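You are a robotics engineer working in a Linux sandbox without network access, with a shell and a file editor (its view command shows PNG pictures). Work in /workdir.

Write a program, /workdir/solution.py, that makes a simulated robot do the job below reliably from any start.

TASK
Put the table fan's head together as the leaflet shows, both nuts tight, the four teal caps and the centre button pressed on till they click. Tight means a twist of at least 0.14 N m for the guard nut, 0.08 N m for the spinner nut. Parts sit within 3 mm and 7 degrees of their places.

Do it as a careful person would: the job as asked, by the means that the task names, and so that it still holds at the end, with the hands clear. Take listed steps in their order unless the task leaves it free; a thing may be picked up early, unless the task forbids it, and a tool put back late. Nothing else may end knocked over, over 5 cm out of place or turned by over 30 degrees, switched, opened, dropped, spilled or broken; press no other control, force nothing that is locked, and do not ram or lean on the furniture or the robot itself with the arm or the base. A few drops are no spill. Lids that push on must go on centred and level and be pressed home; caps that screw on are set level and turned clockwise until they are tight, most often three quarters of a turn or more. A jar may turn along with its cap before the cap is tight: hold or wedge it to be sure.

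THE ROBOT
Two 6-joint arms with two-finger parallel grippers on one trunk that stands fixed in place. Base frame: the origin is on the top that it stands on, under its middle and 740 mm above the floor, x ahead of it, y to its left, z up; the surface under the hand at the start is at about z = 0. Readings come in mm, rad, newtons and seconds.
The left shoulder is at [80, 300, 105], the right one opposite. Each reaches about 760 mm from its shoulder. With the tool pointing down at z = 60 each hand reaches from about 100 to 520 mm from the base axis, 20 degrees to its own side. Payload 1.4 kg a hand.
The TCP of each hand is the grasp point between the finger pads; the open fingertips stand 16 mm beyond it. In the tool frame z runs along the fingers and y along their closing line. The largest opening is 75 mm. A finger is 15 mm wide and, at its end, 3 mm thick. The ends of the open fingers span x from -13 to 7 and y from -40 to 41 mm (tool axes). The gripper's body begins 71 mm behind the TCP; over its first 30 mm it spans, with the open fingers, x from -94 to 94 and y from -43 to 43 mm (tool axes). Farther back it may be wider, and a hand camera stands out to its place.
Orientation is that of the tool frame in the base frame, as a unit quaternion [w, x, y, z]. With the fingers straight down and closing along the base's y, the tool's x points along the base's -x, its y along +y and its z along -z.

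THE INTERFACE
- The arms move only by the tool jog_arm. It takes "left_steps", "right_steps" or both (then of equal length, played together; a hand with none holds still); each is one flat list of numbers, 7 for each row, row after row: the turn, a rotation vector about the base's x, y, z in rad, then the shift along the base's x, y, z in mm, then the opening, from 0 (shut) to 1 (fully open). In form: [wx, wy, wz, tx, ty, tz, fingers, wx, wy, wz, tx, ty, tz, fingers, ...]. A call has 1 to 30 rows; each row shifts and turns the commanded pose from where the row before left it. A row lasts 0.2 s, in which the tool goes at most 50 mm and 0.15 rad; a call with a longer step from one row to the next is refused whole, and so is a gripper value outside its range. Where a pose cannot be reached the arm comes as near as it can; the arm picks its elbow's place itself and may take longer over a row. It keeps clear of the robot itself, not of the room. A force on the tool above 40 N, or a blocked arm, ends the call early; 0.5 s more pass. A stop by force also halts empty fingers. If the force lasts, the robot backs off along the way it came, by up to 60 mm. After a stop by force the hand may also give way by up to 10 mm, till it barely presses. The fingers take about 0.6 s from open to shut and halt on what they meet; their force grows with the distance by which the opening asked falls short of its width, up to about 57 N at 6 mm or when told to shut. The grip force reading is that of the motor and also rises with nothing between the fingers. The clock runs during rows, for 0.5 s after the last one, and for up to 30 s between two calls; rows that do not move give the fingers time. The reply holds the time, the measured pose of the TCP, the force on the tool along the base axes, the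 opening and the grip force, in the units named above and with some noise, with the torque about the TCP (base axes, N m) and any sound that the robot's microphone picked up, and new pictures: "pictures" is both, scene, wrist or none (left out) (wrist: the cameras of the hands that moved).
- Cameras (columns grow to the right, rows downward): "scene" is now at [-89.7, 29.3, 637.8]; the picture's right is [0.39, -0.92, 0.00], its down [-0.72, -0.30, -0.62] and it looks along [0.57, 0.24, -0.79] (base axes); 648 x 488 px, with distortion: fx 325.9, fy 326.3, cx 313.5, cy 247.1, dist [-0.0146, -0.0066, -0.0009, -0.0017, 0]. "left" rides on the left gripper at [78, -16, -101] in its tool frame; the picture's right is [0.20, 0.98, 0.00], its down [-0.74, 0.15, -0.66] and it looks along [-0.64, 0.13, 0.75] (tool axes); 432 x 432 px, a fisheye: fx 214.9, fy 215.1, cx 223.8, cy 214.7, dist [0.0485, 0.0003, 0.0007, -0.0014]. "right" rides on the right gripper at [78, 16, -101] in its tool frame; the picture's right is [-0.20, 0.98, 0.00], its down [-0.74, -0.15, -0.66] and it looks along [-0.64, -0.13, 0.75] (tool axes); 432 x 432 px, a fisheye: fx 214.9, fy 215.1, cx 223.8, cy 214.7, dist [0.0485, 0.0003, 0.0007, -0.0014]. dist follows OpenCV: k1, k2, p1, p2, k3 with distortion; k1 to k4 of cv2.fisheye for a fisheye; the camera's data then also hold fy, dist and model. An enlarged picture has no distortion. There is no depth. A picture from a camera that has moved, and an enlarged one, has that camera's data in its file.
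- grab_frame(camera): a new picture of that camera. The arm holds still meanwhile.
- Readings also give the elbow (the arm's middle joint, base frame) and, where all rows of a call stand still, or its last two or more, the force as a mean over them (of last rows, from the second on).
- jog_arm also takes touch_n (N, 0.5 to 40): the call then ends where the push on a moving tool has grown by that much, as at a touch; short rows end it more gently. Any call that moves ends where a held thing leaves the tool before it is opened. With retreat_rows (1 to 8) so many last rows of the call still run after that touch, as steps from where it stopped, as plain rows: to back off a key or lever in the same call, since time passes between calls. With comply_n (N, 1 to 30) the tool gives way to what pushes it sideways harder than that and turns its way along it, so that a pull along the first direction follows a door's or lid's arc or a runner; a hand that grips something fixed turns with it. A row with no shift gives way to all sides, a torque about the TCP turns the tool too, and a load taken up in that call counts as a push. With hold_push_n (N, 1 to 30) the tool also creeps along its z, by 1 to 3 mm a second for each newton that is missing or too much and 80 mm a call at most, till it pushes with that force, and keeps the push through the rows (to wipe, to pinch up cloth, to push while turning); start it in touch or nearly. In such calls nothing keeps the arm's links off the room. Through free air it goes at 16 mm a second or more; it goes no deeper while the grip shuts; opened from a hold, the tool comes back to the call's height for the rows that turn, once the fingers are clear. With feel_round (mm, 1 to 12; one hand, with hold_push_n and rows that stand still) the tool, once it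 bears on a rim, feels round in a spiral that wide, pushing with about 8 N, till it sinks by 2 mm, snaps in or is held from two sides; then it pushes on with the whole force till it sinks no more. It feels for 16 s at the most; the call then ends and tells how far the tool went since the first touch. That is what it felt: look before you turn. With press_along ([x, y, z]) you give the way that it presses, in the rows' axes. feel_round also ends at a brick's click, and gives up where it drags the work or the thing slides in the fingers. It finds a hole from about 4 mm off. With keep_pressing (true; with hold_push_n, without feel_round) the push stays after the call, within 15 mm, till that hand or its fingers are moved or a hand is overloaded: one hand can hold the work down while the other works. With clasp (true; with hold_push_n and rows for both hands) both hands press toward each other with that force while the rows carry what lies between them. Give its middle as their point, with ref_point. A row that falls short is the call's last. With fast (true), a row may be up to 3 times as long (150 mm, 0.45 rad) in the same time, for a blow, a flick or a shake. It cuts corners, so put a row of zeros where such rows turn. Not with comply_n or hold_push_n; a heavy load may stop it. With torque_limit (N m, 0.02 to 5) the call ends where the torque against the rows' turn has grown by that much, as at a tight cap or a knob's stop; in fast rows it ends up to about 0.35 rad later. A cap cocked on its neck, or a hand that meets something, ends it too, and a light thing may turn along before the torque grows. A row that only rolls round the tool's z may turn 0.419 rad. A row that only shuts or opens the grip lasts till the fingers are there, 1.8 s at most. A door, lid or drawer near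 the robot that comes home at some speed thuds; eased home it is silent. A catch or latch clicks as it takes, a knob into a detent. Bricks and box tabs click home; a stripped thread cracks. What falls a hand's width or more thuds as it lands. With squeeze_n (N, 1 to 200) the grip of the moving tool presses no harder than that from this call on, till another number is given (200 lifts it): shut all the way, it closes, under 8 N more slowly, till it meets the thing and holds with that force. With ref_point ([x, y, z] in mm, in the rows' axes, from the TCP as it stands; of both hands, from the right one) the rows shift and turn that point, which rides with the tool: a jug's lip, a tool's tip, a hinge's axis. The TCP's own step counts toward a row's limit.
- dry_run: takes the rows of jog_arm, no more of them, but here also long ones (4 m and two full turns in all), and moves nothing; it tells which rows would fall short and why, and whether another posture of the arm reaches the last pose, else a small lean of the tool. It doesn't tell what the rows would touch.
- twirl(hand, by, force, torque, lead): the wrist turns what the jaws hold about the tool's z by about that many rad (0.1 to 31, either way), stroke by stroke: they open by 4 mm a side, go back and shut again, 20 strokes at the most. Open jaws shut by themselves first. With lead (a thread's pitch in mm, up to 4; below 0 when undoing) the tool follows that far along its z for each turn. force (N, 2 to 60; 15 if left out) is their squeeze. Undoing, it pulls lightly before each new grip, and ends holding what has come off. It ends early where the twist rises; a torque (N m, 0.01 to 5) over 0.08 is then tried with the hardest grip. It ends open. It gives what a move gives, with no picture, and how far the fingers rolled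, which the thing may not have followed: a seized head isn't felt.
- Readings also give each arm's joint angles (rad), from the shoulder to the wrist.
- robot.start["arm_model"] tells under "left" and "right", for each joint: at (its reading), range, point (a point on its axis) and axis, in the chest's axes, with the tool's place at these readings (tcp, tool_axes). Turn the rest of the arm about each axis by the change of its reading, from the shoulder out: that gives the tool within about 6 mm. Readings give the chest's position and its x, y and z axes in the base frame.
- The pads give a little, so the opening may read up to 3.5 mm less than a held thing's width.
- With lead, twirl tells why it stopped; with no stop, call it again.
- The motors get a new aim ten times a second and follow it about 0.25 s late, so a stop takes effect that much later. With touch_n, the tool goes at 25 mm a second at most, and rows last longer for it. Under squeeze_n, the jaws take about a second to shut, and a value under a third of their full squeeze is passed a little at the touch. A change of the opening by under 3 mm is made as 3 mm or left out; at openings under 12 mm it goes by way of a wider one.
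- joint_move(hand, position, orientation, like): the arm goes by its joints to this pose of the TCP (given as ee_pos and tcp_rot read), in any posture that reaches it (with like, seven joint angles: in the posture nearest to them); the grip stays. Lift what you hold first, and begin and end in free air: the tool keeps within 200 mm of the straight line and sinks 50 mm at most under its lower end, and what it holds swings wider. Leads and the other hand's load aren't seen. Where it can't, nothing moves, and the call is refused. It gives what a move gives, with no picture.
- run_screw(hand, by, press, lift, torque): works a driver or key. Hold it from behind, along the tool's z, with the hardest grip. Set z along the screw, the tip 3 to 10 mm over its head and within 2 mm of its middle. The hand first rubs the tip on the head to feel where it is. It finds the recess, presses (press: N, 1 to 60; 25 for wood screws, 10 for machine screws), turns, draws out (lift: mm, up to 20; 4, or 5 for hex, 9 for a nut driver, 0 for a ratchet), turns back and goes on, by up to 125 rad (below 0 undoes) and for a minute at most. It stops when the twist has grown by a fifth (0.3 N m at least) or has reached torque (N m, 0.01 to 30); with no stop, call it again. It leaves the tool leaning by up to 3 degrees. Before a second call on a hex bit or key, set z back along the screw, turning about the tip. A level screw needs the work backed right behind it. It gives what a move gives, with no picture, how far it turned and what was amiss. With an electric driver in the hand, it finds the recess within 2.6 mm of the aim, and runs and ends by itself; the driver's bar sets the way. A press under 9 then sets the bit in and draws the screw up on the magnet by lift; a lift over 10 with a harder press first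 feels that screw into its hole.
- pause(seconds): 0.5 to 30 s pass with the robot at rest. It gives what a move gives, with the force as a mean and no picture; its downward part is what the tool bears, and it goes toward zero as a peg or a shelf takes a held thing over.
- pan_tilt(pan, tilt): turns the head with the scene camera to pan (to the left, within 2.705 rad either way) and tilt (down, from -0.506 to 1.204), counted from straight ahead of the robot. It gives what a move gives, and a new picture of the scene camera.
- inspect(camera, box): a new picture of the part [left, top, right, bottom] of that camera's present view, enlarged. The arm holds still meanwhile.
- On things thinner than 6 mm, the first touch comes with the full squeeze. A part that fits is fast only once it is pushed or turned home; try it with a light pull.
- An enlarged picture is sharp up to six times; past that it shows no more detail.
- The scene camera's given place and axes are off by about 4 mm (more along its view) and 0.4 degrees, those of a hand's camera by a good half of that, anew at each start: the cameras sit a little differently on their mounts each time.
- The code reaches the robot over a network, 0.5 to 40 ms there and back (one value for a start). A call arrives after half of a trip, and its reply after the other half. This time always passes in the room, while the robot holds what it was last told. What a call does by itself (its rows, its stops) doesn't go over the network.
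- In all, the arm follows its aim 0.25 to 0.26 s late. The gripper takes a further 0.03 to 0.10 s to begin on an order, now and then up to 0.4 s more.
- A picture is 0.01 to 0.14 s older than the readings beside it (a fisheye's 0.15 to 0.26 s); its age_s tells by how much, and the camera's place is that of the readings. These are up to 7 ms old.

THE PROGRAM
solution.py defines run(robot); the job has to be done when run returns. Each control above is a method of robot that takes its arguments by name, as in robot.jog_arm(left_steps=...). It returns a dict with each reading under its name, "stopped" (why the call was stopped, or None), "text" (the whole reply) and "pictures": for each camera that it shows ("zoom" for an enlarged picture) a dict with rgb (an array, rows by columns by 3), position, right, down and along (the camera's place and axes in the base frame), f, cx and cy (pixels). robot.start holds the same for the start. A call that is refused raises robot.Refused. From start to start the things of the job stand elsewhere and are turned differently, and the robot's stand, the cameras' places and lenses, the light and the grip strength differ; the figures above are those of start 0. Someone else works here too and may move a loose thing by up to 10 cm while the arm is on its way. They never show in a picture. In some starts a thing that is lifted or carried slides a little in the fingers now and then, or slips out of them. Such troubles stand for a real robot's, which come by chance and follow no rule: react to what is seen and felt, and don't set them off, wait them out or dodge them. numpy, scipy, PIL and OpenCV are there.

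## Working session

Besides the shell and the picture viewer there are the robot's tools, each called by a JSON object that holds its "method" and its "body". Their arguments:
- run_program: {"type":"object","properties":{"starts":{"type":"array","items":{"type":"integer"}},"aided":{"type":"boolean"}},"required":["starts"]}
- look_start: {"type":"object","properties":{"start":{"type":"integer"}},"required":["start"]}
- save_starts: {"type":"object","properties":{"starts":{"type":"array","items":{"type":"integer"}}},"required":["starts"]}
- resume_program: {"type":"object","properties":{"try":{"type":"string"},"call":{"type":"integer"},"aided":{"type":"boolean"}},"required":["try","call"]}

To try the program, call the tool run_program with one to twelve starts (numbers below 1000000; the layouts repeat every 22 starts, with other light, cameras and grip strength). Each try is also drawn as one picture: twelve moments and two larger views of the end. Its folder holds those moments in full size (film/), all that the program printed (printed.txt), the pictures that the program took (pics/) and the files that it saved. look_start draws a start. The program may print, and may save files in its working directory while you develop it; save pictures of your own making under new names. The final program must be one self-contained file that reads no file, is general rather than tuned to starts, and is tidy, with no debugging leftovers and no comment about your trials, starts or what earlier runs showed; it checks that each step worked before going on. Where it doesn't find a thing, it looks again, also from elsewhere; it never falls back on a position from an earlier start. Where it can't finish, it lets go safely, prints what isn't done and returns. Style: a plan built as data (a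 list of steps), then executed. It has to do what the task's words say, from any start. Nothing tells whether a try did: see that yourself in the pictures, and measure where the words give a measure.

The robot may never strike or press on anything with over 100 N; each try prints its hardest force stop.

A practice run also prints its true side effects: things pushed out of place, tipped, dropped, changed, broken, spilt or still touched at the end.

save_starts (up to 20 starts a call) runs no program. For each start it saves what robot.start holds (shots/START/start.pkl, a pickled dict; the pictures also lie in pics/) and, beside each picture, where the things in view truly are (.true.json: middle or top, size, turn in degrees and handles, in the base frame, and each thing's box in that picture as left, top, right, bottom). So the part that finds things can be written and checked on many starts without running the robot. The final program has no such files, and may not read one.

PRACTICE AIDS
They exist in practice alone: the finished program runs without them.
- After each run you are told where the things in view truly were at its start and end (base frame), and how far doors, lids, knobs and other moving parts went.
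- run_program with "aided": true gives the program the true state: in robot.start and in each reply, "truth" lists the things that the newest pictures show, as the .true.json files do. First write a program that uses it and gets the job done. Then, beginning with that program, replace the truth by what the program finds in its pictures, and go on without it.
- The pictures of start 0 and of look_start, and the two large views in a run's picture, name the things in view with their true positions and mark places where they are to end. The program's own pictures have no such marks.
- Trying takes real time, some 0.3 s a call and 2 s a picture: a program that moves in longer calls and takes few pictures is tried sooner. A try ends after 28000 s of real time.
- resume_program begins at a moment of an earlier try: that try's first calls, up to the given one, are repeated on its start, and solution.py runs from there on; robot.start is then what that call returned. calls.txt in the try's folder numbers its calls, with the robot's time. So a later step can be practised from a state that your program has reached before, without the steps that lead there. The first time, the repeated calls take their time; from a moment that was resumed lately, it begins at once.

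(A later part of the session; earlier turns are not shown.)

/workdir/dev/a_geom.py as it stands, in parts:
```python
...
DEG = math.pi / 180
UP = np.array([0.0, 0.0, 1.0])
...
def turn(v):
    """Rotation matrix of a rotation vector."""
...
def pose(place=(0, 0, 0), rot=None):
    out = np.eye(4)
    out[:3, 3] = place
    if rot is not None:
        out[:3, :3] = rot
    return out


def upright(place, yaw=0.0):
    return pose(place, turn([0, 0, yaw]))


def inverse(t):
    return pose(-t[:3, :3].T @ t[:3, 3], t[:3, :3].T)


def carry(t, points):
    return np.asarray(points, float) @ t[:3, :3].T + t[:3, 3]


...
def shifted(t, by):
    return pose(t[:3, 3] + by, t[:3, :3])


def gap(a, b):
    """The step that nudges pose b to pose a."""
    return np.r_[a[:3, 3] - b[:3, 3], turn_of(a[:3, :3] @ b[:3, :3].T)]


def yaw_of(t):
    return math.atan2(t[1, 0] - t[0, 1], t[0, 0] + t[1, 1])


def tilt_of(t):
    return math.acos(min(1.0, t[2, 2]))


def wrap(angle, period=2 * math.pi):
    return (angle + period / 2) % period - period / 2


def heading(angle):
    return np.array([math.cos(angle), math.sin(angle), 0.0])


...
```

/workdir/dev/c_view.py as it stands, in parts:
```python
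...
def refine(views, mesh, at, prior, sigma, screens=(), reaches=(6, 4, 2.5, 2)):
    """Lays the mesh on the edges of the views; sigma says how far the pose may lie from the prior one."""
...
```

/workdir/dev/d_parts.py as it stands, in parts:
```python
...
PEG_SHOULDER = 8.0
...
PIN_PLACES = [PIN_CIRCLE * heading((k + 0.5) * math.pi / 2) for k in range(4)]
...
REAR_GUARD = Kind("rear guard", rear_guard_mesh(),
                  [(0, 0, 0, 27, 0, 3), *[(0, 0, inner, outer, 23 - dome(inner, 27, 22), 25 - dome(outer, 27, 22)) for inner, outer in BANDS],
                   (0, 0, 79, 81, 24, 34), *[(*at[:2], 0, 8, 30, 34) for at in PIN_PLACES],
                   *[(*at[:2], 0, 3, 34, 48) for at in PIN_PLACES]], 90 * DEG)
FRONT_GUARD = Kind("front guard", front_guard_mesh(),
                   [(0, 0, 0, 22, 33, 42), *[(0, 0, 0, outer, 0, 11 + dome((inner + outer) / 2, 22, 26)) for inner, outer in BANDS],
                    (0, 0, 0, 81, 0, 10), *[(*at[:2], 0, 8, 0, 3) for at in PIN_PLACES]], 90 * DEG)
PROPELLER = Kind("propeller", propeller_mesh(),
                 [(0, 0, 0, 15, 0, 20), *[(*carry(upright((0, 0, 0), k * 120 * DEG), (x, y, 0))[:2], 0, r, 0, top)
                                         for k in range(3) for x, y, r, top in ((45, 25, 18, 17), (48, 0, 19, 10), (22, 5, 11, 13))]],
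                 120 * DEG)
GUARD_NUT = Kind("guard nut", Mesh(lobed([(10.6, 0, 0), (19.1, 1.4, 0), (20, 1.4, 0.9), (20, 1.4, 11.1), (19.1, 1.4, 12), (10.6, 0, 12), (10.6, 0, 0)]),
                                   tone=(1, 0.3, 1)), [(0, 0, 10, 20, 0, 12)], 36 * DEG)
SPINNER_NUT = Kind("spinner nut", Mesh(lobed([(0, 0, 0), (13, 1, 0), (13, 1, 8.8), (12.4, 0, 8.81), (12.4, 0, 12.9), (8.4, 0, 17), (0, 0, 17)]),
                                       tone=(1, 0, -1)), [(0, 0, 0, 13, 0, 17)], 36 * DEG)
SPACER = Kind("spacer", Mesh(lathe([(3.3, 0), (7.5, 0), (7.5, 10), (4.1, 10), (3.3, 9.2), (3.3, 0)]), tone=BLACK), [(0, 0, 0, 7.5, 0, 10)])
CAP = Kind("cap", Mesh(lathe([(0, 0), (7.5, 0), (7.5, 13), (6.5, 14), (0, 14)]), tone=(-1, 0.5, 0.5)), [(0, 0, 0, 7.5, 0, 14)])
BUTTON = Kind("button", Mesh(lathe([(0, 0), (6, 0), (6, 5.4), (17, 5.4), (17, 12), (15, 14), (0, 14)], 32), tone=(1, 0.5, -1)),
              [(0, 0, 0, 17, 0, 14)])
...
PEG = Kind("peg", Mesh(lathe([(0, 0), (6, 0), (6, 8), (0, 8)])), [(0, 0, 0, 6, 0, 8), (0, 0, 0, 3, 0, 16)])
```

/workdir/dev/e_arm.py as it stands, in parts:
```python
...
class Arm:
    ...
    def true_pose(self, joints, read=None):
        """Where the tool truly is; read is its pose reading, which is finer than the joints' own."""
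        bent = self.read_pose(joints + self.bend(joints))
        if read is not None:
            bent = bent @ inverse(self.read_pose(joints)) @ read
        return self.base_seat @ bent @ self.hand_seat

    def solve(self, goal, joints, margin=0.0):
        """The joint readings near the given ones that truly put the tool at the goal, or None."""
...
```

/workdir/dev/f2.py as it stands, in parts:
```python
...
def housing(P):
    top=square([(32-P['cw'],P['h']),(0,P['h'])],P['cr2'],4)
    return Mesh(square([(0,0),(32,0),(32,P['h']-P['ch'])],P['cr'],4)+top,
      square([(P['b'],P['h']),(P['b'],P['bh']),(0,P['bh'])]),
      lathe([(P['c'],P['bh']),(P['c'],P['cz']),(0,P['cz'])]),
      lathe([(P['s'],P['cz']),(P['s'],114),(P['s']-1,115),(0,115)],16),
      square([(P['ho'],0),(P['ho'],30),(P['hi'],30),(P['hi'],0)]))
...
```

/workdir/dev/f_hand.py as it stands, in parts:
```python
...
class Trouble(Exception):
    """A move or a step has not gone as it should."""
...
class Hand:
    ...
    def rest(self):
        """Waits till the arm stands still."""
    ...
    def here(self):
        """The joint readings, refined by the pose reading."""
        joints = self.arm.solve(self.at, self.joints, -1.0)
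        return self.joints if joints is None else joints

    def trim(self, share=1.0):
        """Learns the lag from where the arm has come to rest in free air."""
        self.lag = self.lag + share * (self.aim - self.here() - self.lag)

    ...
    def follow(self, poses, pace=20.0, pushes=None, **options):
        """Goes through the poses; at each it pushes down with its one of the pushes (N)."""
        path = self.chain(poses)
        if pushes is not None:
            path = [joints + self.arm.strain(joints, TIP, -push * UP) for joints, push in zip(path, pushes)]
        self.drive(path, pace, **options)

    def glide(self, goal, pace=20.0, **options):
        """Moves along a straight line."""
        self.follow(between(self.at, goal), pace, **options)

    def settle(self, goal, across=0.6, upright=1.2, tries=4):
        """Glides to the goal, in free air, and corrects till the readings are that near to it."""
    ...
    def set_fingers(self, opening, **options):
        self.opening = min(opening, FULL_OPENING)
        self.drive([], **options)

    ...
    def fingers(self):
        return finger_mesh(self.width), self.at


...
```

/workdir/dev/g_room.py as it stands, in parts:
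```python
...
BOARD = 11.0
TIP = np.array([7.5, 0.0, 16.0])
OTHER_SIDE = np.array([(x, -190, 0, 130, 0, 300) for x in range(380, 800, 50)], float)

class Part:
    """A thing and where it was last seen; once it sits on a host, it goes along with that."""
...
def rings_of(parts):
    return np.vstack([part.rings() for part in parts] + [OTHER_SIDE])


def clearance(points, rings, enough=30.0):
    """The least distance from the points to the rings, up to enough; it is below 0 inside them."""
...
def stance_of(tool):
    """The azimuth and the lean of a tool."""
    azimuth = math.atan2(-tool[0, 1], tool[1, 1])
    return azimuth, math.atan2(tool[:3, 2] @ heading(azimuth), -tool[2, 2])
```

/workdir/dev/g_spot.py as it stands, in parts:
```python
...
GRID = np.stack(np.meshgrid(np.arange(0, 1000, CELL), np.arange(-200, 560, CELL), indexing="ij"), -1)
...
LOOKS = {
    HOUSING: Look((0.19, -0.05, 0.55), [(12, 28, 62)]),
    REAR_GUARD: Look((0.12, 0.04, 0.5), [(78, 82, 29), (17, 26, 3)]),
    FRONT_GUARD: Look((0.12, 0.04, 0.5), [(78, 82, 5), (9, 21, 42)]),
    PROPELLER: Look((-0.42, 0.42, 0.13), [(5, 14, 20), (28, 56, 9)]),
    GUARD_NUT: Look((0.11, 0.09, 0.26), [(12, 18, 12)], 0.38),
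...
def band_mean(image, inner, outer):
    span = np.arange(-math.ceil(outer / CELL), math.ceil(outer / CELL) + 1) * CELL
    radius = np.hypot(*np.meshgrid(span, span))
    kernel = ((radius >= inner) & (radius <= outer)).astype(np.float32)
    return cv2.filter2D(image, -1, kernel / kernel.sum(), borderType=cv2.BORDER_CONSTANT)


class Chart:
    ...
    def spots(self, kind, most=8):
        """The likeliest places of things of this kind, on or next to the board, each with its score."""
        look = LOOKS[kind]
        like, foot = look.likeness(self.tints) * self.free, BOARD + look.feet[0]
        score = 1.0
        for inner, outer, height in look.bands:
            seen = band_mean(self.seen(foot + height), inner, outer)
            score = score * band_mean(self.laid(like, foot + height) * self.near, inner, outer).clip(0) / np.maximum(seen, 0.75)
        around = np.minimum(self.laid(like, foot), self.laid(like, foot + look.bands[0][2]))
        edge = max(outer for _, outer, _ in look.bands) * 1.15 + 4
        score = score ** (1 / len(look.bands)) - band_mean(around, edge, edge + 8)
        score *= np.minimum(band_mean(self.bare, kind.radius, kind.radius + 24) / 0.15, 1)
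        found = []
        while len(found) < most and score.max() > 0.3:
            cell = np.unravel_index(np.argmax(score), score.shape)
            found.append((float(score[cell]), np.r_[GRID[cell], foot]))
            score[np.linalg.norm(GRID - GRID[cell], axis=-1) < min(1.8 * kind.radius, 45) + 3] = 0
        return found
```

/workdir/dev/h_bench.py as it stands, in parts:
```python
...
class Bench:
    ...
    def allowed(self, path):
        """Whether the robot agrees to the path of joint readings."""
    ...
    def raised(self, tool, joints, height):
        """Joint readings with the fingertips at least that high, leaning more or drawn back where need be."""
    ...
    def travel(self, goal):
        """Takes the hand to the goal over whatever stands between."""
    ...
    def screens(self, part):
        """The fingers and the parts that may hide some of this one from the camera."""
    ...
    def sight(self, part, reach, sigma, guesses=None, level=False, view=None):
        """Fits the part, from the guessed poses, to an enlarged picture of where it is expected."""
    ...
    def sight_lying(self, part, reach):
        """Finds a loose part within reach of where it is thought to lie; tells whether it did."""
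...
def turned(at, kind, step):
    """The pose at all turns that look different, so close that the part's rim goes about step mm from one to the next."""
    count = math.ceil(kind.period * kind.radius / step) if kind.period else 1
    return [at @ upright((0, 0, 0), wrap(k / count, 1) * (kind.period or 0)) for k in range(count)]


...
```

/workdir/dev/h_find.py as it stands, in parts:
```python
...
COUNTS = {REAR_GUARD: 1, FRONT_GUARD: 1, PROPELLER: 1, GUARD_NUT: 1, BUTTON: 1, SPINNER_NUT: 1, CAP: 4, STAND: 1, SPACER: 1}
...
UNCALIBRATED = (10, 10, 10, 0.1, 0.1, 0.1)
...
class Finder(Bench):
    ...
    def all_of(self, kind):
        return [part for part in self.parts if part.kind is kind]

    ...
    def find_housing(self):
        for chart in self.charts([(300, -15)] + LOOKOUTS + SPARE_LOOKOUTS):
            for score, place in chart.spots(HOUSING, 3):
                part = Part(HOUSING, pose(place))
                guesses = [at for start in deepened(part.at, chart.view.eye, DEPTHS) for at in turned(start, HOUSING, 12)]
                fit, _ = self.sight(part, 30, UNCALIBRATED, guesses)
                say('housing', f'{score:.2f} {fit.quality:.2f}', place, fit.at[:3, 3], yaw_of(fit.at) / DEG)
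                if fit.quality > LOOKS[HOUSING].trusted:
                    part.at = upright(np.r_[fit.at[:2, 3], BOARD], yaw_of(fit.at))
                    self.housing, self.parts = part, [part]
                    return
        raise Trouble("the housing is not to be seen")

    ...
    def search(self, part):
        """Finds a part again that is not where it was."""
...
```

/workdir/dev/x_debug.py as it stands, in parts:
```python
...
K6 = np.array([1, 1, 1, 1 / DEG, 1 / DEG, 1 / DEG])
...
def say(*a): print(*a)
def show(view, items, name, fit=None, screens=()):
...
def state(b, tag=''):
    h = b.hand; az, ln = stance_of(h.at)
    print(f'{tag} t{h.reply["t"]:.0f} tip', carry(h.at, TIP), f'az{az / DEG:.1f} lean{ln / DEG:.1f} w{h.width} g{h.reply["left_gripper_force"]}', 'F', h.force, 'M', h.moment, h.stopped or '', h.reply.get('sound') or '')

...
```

```bash
cd /workdir/dev; python - <<'E'
def sub(f,a,b,n=1):
    s=open(f).read(); assert s.count(a)>=1,(f,a); open(f,'w').write(s.replace(a,b,n))
sub('g_spot.py','/ 0.15, 1)\n','/ 0.15, 1) * (GRID[..., 1] > OWN_SIDE)\n')
sub('g_room.py','OTHER_SIDE = np.array([(x, -190, 0, 130, 0, 300)','OWN_SIDE = -60.0\nOTHER_SIDE = np.array([(x, OWN_SIDE - 130, 0, 130, 0, 300)')
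sub('h_find.py','self.sight(part, 30, UNCALIBRATED, guesses)','self.sight(part, 40, UNCALIBRATED, guesses)')
E
cat > i_grip.py <<'E'


# ---------------------------------------------------------------- taking parts and putting them down

HELD = (1.5, 1.5, 1.5, 0.04, 0.04, 0.04)
SLID = (5, 5, 5, 0.2, 0.2, 0.2)
LEANS = np.array([0, 8, 16, 22, 26, 30, 33, 37, 41, 45, 49, 52, 55]) * DEG


class Grip:
    """Where the fingertips take a part (one of the points, in its frame), how wide it is there, and the best lean."""

    def __init__(self, points, width, lean, squeeze, spare=14.0):
        self.points, self.width, self.lean, self.squeeze = np.array(points, float), width, lean * DEG, squeeze
        self.opening = width + spare


GRIPS = {
    REAR_GUARD: Grip([at + 35.5 * UP for at in PIN_PLACES], 6, 41, 200, 22),
    GUARD_NUT: Grip([(0, 0, 3.5)], 39, 30, 30),
    SPACER: Grip([(0, 0, 3)], 15, 30, 25),
    PROPELLER: Grip([(0, 0, 13)], 30, 33, 40),
    SPINNER_NUT: Grip([(0, 0, 3)], 25, 30, 30),
    FRONT_GUARD: Grip([(0, 0, 37.5)], 44, 33, 40),
    CAP: Grip([(0, 0, 6.5)], 15, 33, 25, 11),
    BUTTON: Grip([(0, 0, 7.5)], 34, 33, 25),
}


class Seat:
    """Where a part belongs on its host.

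    Coming down, the part first meets something at the height entry over its seat, and it lies by itself at the height rest.
    A keyed part fits again after each quarter turn. swing is how the hand had best be turned there.
    """

    def __init__(self, host, place, entry, rest=0.0, keyed=False, swing=0.0):
        self.host, self.local, self.entry, self.rest, self.keyed, self.swing = host, pose(place), entry, rest, keyed, swing * DEG
        self.rise = entry + 9

    @property
    def at(self):
        return self.host.at @ self.local


def spot_seat(place):
    """A seat on the bare board."""
    return Seat(Part(None, pose(place)), (0, 0, 0), 4)


class Handler(Finder):
    """Takes parts and carries them."""

    def merit(self, tool, rise, points, rings, least=3.0, best_swing=0.0):
        """How well the tool can stand here and rise; None if it cannot."""
        merit = 0.0
        for height in (rise, 0):
            joints = self.arm.solve(shifted(tool, height * UP), self.arm.home, 0.03)
            if joints is None:
                return None
            merit += 10 * min(self.arm.room(joints), 0.25)
        there, rings = carry(tool, points), rings[rings[:, 5] > carry(tool, TIP)[2] - 1]
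        low = there[np.linalg.norm(there - carry(tool, TIP), axis=1) > 60, 2].min() - BOARD
        room = min(low, *(clearance(there + height * UP, rings, 12) for height in (0, 15, 30, 50, 75)))
        swing = wrap(stance_of(tool)[0] - self.arm.bearing(tool[:3, 3]))
        return merit + room - (4.5 if best_swing else 1.5) * abs(swing - best_swing) if room > least else None

    def set_ways(self, kind, in_hand, seat):
        """The tool's poses that put a part on its seat, the best first, each with its merit."""
        if seat.keyed:
            turns = np.arange(4) * 90 * DEG
        else:
            turns = self.arm.bearing(seat.at[:3, 3]) - stance_of(seat.at @ inverse(in_hand))[0] + np.arange(-75, 76, 15) * DEG
        rings = rings_of(part for part in self.others() if part.host or part.kind is not kind or COUNTS[kind] > 1)
        points, rings = self.bulk.points(GRIPS[kind].opening), rings[rings[:, 5] > seat.at[2, 3] + 2]
        tools = [seat.at @ upright((0, 0, 0), angle) @ inverse(in_hand) for angle in turns]
        ways = [(self.merit(tool, seat.rise, points, rings, -2.0, seat.swing), tool) for tool in tools]
        return best_first(ways)

    def grips(self, part, rings, leans=LEANS):
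        """The tool's poses that take a part, the best first, each with its merit."""
        grip, ways = GRIPS[part.kind], []
        points = self.bulk.points(grip.opening)
        for point in carry(part.at, grip.points):
            if part.tipped:
                azimuths = math.atan2(part.at[1, 2], part.at[0, 2]) + np.array([0, math.pi])
            else:
                azimuths = self.arm.bearing(point) + np.arange(-75, 76, 15) * DEG
            for tool in (gripping(point, azimuth, lean) for azimuth in azimuths for lean in leans):
                merit = self.merit(tool, 15, points, rings)
                if merit is not None:
                    ways.append((merit - 0.3 * abs(stance_of(inverse(part.at) @ tool)[1] - grip.lean) / DEG, tool))
        return best_first(ways)

    def way_to_take(self, part, seat):
        """The tool's pose that best takes the part so that it can be put on the seat, or None."""
        ways, onward = [], {}
        for merit, tool in self.grips(part, rings_of(self.others(part))):
            key = len(onward) if seat.keyed else round(stance_of(inverse(part.at) @ tool)[1] / DEG)
            if key not in onward:
                onward[key] = self.set_ways(part.kind, inverse(tool) @ part.at, seat)
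            ways += [(merit + further, tool) for further, _ in onward[key][:1]]
        for merit, tool in best_first(ways)[:30]:
            low = self.arm.solve(tool, self.arm.home)
            high = self.raised(tool, low, 100)
            if high is not None and self.allowed([self.hand.here(), high, low]):
                say('way', part.kind.name, f'merit {merit:.1f}', np.array(stance_of(tool)) / DEG)
                return tool
        return None

    def reach_for(self, part, tool):
        """Lowers the open fingers round the part by sight; tells whether it was where the tool's pose takes it."""
        hand, planned = self.hand, part.at
        point, stance = carry(inverse(part.at) @ tool, TIP), stance_of(tool)
        hand.opening = GRIPS[part.kind].opening
        self.travel(self.arm.true_pose(self.raised(tool, self.arm.solve(tool, self.arm.home), carry(tool, TIP)[2] + 32)))
        for reach, rise in ((12, 15), (4, 0)):
            if not self.sight_lying(part, reach):
                self.rise(20)
                self.search(part)
                return False
            if np.linalg.norm(carry(part.at, point) - carry(planned, point)) > 8:
                return False
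            hand.settle(gripping(carry(part.at, point) + rise * UP, *stance), *((2.0, 3.0) if rise else (0.7, 1.0)))
        return True

    def take(self, part, seat):
        """Takes the part and lifts it; where no grip suits the seat, the part is first put in a handier place."""
        hand, grip = self.hand, GRIPS[part.kind]
        for _ in range(6):
            tool = self.way_to_take(part, seat)
            if tool is None and seat.host.kind is None:
                break
            if tool is None:
                self.move_aside(part)
            elif self.reach_for(part, tool):
                state(self, ' down')
                hand.set_fingers(0, squeeze_n=grip.squeeze)
                state(self, ' shut')
                if part.kind is SPACER and part.place[2] > BOARD + PEG_SHOULDER / 2 and not self.all_of(PEG):
                    self.parts.append(Part(PEG, pose(np.r_[part.place[:2], BOARD])))
                self.held, self.in_hand = part, inverse(hand.at) @ part.at
                self.check_grip()
                hand.glide(shifted(hand.at, 15 * UP), 6.0)
                self.check_hold()
                return
        raise Trouble(f"no way to take the {part.kind.name}")

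    def has_hold(self):
        return self.held is not None and self.hand.width > 0.55 * GRIPS[self.held.kind].width - 1.5

    def check_grip(self):
        if not self.has_hold():
            raise Trouble(f"the {self.held.kind.name} is not between the fingers")

    def check_hold(self):
        """Finds how the held part sits in the fingers; gives the picture in which that showed."""
        part, hand = self.held, self.hand
        self.check_grip()
        part.at = hand.at @ self.in_hand
        fit, view = self.sight(part, 3, HELD)
        if fit.quality < LOOKS[part.kind].trusted:
            guesses = [hand.at @ pose(TIP, turn([0, angle * DEG, 0])) @ pose(-TIP) @ self.in_hand for angle in (0, -7, 7, -15, 15, -25, 25)]
            fit, view = max((fit, view), self.sight(part, 10, SLID, guesses), key=lambda found: found[0].quality)
        say(' held', f'{fit.quality:.2f}', gap(fit.at, part.at) * K6, hand.width)
        if fit.quality > 0.3:
            part.at, self.in_hand = fit.at, inverse(hand.at) @ fit.at
        return view

    def bring(self, seat):
        """Carries the held part to above its seat; gives the angle at which it is to go on."""
        for _, tool in self.set_ways(self.held.kind, self.in_hand, seat)[:5]:
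            above = shifted(tool, seat.rise * UP)
            if self.allowed([self.hand.here(), self.arm.solve(above, self.arm.home), self.arm.solve(tool, self.arm.home)]):
                self.travel(above)
                return yaw_of(inverse(seat.at) @ tool @ self.in_hand)
        raise Trouble(f"no way to set the {self.held.kind.name}")

    def release(self):
        """Opens the fingers and lifts them off."""
        part, hand = self.held, self.hand
        part.at, self.held = hand.at @ self.in_hand, None
        hand.set_fingers(GRIPS[part.kind].opening)
        state(self, ' open')
        self.rise(22)

    def future_rings(self):
        """The bulk of the guards as they will sit on the housing."""
        return rings_of([Part(REAR_GUARD, pose(REAR_GUARD_FOOT * UP), self.housing),
                         Part(FRONT_GUARD, pose((REAR_GUARD_FOOT + FRONT_GUARD_FOOT) * UP), self.housing)])

    def is_handy(self, part, others):
        """Whether the part can be taken well from where it lies, even with the guards on."""
        ways = self.grips(part, np.vstack([rings_of(others), self.future_rings()]), LEANS[4:])
        return bool(ways) and ways[0][0] > 7

    def free_spot(self, part):
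        """A seat on the bare board near the part, from which it can be taken well."""
        radius, others = part.kind.radius, self.others(part)
        bare = band_mean(self.bare.astype(np.float32), 0, min(radius, 40) + 12) > 0.97
        distance = np.linalg.norm(GRID - self.arm.pivots[0, :2], axis=-1)
        places = GRID[bare & (distance > 270) & (distance < 600)][::7]
        room = np.min([np.linalg.norm(places - other.place[:2], axis=1) - radius - (115 if other is self.housing else other.kind.radius)
                       for other in others], 0)
        cost = np.linalg.norm(places - part.place[:2], axis=1) - 6 * np.minimum(room, 32)
        tried = []
        for place in places[room > 12][np.argsort(cost[room > 12])]:
            if len(tried) < 12 and all(np.linalg.norm(place - before) > 25 for before in tried):
                tried.append(place)
                if part.kind.radius > 60 or self.is_handy(Part(part.kind, pose(np.r_[place, BOARD])), others):
                    return spot_seat(np.r_[place, BOARD])
        raise Trouble(f"no room on the board for the {part.kind.name}")

    def put_down(self, seat):
        """Stands the held part on a spot of the board."""
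        part, hand = self.held, self.hand
        angle = self.bring(seat)
        self.check_hold()
        tool = seat.at @ upright((0, 0, 0), angle) @ inverse(self.in_hand)
        hand.settle(shifted(tool, 4 * UP), 2.0, 1.5)
        tool[:2, 3] = hand.at[:2, 3]
        hand.follow([tool, tool], 3.0, [0, 0.7])
        state(self, ' put')
        self.release()
        if not self.sight_lying(part, 8):
            self.search(part)

    def move_aside(self, part):
        seat = self.free_spot(part)
        say('aside', part.kind.name, part.place, seat.at[:3, 3])
        if self.held is not part:
            self.take(part, seat)
        self.put_down(seat)

    def clear_the_way(self):
        """Moves those parts aside that the guards would put out of reach."""
        for part in list(self.parts):
            near = np.linalg.norm((part.place - self.housing.place)[:2]) < 150
            if near and part.kind in (GUARD_NUT, SPINNER_NUT, SPACER, CAP, BUTTON) and not self.is_handy(part, [self.housing]):
                self.move_aside(part)


def best_first(ways):
    return sorted((way for way in ways if way[0] is not None), key=lambda way: -way[0])
E
cat > j_fit.py <<'E'


# ---------------------------------------------------------------- fitting parts

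HOST = (1.5, 1.5, 1.5, 0.01, 0.01, 0.02)
STROKE, STROKE_LEAN, PITCH = 56 * DEG, 30 * DEG, 1.0


class Fitter(Handler):
    """Sets parts on their seats, screws them tight and presses them home."""

    def seen_seat(self, seat, close):
        """The seat's pose as it shows from here, in a picture of its host and in the close one."""
        host = seat.host
        fit, view = self.sight(host, 3, HOST)
        if fit.quality < 0.35:
            fit, view = self.sight(host, 7, np.multiply(HOST, 2))
        if fit.quality < 0.35:
            say(' host lost', f'{fit.quality:.2f}')
            return seat.at
        fit = refine([view, close or view], host.kind.mesh, fit.at, host.at, HOST, self.screens(host), (3, 2))
        say(' host', f'{fit.quality:.2f}', gap(fit.at, host.at) * K6)
        host.local = host.local @ upright((0, 0, 0), 0.5 * yaw_of(inverse(host.at) @ fit.at))
        return fit.at @ seat.local

    def line_up(self, seat, angle, rise, within=0.6, tries=4):
        """Brings the held part, turned by the angle, over its seat by sight; gives its pose on the seat."""
        for attempt in range(tries + 1):
            home = self.seen_seat(seat, self.check_hold()) @ upright((0, 0, 0), angle)
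            if not seat.keyed:
                home = home @ upright((0, 0, 0), yaw_of(inverse(home) @ self.held.at))
            miss = gap(home @ pose(rise * UP), self.held.at)
            say(' miss', miss * K6)
            if attempt == tries or math.hypot(*miss[:2]) < within and abs(miss[2]) < 2.5 and np.linalg.norm(miss[3:]) < 1.5 * DEG:
                return home
            self.hand.settle(home @ pose(rise * UP) @ inverse(self.in_hand), 0.6 * within, 2.0, 3)

    def height_over(self, seat):
        """How high the held part shows over its seat."""
        home = self.seen_seat(seat, self.check_hold())
        say(' over', carry(inverse(home), self.held.place))
        return carry(inverse(home), self.held.place)[2]

    def lower(self, seat, home, start, end, push, slack):
        """Lowers the held part from one height over its seat to another, feeling round where it sticks; tells whether it got there."""
        hand = self.hand

        def tool(rise, aside=(0, 0, 0), angle=0.0):
            return home @ upright(rise * UP + aside, angle) @ inverse(self.in_hand)

        hand.follow([tool(end), tool(end)], 4.0, [0, push], after=2)
        for radius in (1.5, 2.5, 3.5, None):
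            state(self, ' lowered')
            if self.height_over(seat) < end + slack:
                return True
            if radius:
                ways = np.linspace(0, 4 * math.pi, 17)
                poses = [tool(end, radius * heading(way), seat.keyed * radius * DEG * math.sin(1.5 * way)) for way in ways] + [tool(end)]
                hand.follow(poses, 8.0, [push] * len(poses), after=2)
        hand.follow([tool(start)], 6.0)
        return False

    def set_on(self, part, seat, stages):
        """Takes the part and lets it down on its seat, in stages (from, to, how near); it stays in the fingers."""
        if self.held is not part:
            self.take(part, seat)
        angle = self.bring(seat)
        for start, end, within in stages:
            for _ in range(3):
                home = self.line_up(seat, angle, start, within)
                self.hand.trim()
                if self.lower(seat, home, start, end, 1.5, 1.0):
                    break
            else:
                raise Trouble(f"the {part.kind.name} does not go on")

    def ease(self):
        """Takes the push off."""
        self.hand.follow([self.hand.at], 10.0)

    def seen_on(self, part, seat):
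        """Where the part, with the fingers off it, shows in its seat's frame; None if it does not show."""
        kind = part.kind
        fit, view = self.sight(part, 4, HELD, [part.at] if kind.radius > 30 else turned(part.at, kind, 3))
        if fit.quality < 0.8 * LOOKS[kind].trusted:
            say(' on', kind.name, 'lost', f'{fit.quality:.2f}')
            return None
        there = inverse(self.seen_seat(seat, view)) @ fit.at
        say(' on', kind.name, f'{fit.quality:.2f}', there[:3, 3], f'tilt {tilt_of(there) / DEG:.1f} yaw {yaw_of(there) / DEG:.1f}')
        return there

    def confirm(self, part, seat, rest=0.0):
        """Checks by sight that the part sits on its seat, and from then on counts it as sitting there."""
        there = self.seen_on(part, seat)
        if there is None:
            raise Trouble(f"the {part.kind.name} does not show on its seat")
        if np.linalg.norm(there[:2, 3]) > 2.5 or there[2, 3] > rest + 1.5 or tilt_of(there) > 4 * DEG:
            part.at = seat.at @ there
            raise Trouble(f"the {part.kind.name} does not sit right")
        angle = yaw_of(there)
        part.host, part.local = seat.host, seat.local @ upright(rest * UP, angle - seat.keyed * wrap(angle, 90 * DEG))

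    def slip_on(self, part, seat, stages):
        self.set_on(part, seat, stages)
        self.ease()
        self.release()
        self.confirm(part, seat)

    def arc(self, point, start, end, lean=STROKE_LEAN):
        """Poses that swing the fingertips about an upright axis through the point, as far as the arm gets."""
        poses, joints = [], self.hand.joints
        for azimuth in np.linspace(start, end, 1 + math.ceil(abs(end - start) / 0.135 + 1e-6))[1:]:
            joints = self.arm.solve(gripping(point, azimuth, lean), joints, 0.01)
            if joints is None:
                break
            poses.append(gripping(point, azimuth, lean))
        return poses

    def start_thread(self, nut, seat, stages):
        """Sets the nut on its thread and turns it till it holds against a light pull."""
        hand, bearing = self.hand, self.arm.bearing(seat.at[:3, 3])
        self.set_on(nut, seat, stages)
        for _ in range(3):
            point, (azimuth, lean) = hand.tip, stance_of(hand.at)
            poses = [hand.at] + self.arc(point, azimuth, bearing - STROKE, lean)
            hand.follow(poses, 20.0, [3.0] * len(poses))
            state(self, ' started')
            self.ease()
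            low = hand.at
            hand.follow([low], 10.0, [-1.2], after=2)
            state(self, ' pulled')
            if hand.at[2, 3] - low[2, 3] < 3:
                hand.follow([low], 10.0)
                self.release()
                self.confirm(nut, seat, seat.rest)
                return
            hand.follow([low] + self.arc(point, stance_of(low)[0], azimuth, lean), 20.0)
        raise Trouble(f"the {nut.kind.name} does not catch its thread")

    def regrip(self, nut, seat, height):
        """Swings the open fingers back round the nut; gives the point between their tips."""
        hand, point = self.hand, seat.at[:3, 3] + (height + 4.2) * UP
        hand.opening = GRIPS[nut.kind].width + 12
        hand.follow(self.arc(point, stance_of(hand.at)[0], self.arm.bearing(point) + STROKE), 30.0, before=1)
        return point

    def nut_height(self, nut, seat):
        there = self.seen_on(nut, seat)
        if there is not None:
            nut.local = seat.local @ upright(max(there[2, 3], 0) * UP, yaw_of(there))
        return (inverse(seat.local) @ nut.local)[2, 3]

    def screw(self, nut, seat, twist):
        """Runs the nut down its thread, stroke by stroke, and tightens it with the twist (N m)."""
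        hand, height = self.hand, (inverse(seat.local) @ nut.local)[2, 3]
        bearing = self.arm.bearing(nut.place)
        hand.opening = GRIPS[nut.kind].width + 12
        hand.settle(gripping(seat.at[:3, 3] + (height + 4.2) * UP, stance_of(hand.at)[0], STROKE_LEAN), 1.5, 2.0)
        for stroke in range(45):
            point = self.regrip(nut, seat, height)
            if stroke % 4 == 0 or hand.held_up:
                nut.local = seat.local @ upright(height * UP, 0)
                height = self.nut_height(nut, seat)
                if hand.held_up and height < 1.0 and self.tighten(point, twist):
                    self.regrip_off(nut)
                    self.confirm(nut, seat)
                    return
                hand.trim(0.5)
            hand.opening = 0.0
            hand.follow(self.arc(point, stance_of(hand.at)[0], bearing - STROKE), 30.0, before=1, after=2, squeeze_n=14, torque_limit=0.6 * twist)
            state(self, f' stroke {stroke}')
            hand.held_up = bool(hand.stopped)
            height = max(0.0, height - PITCH * 2 * STROKE / (2 * math.pi))
        raise Trouble(f"the {nut.kind.name} does not get tight")
E
```

```text
(no output)
```

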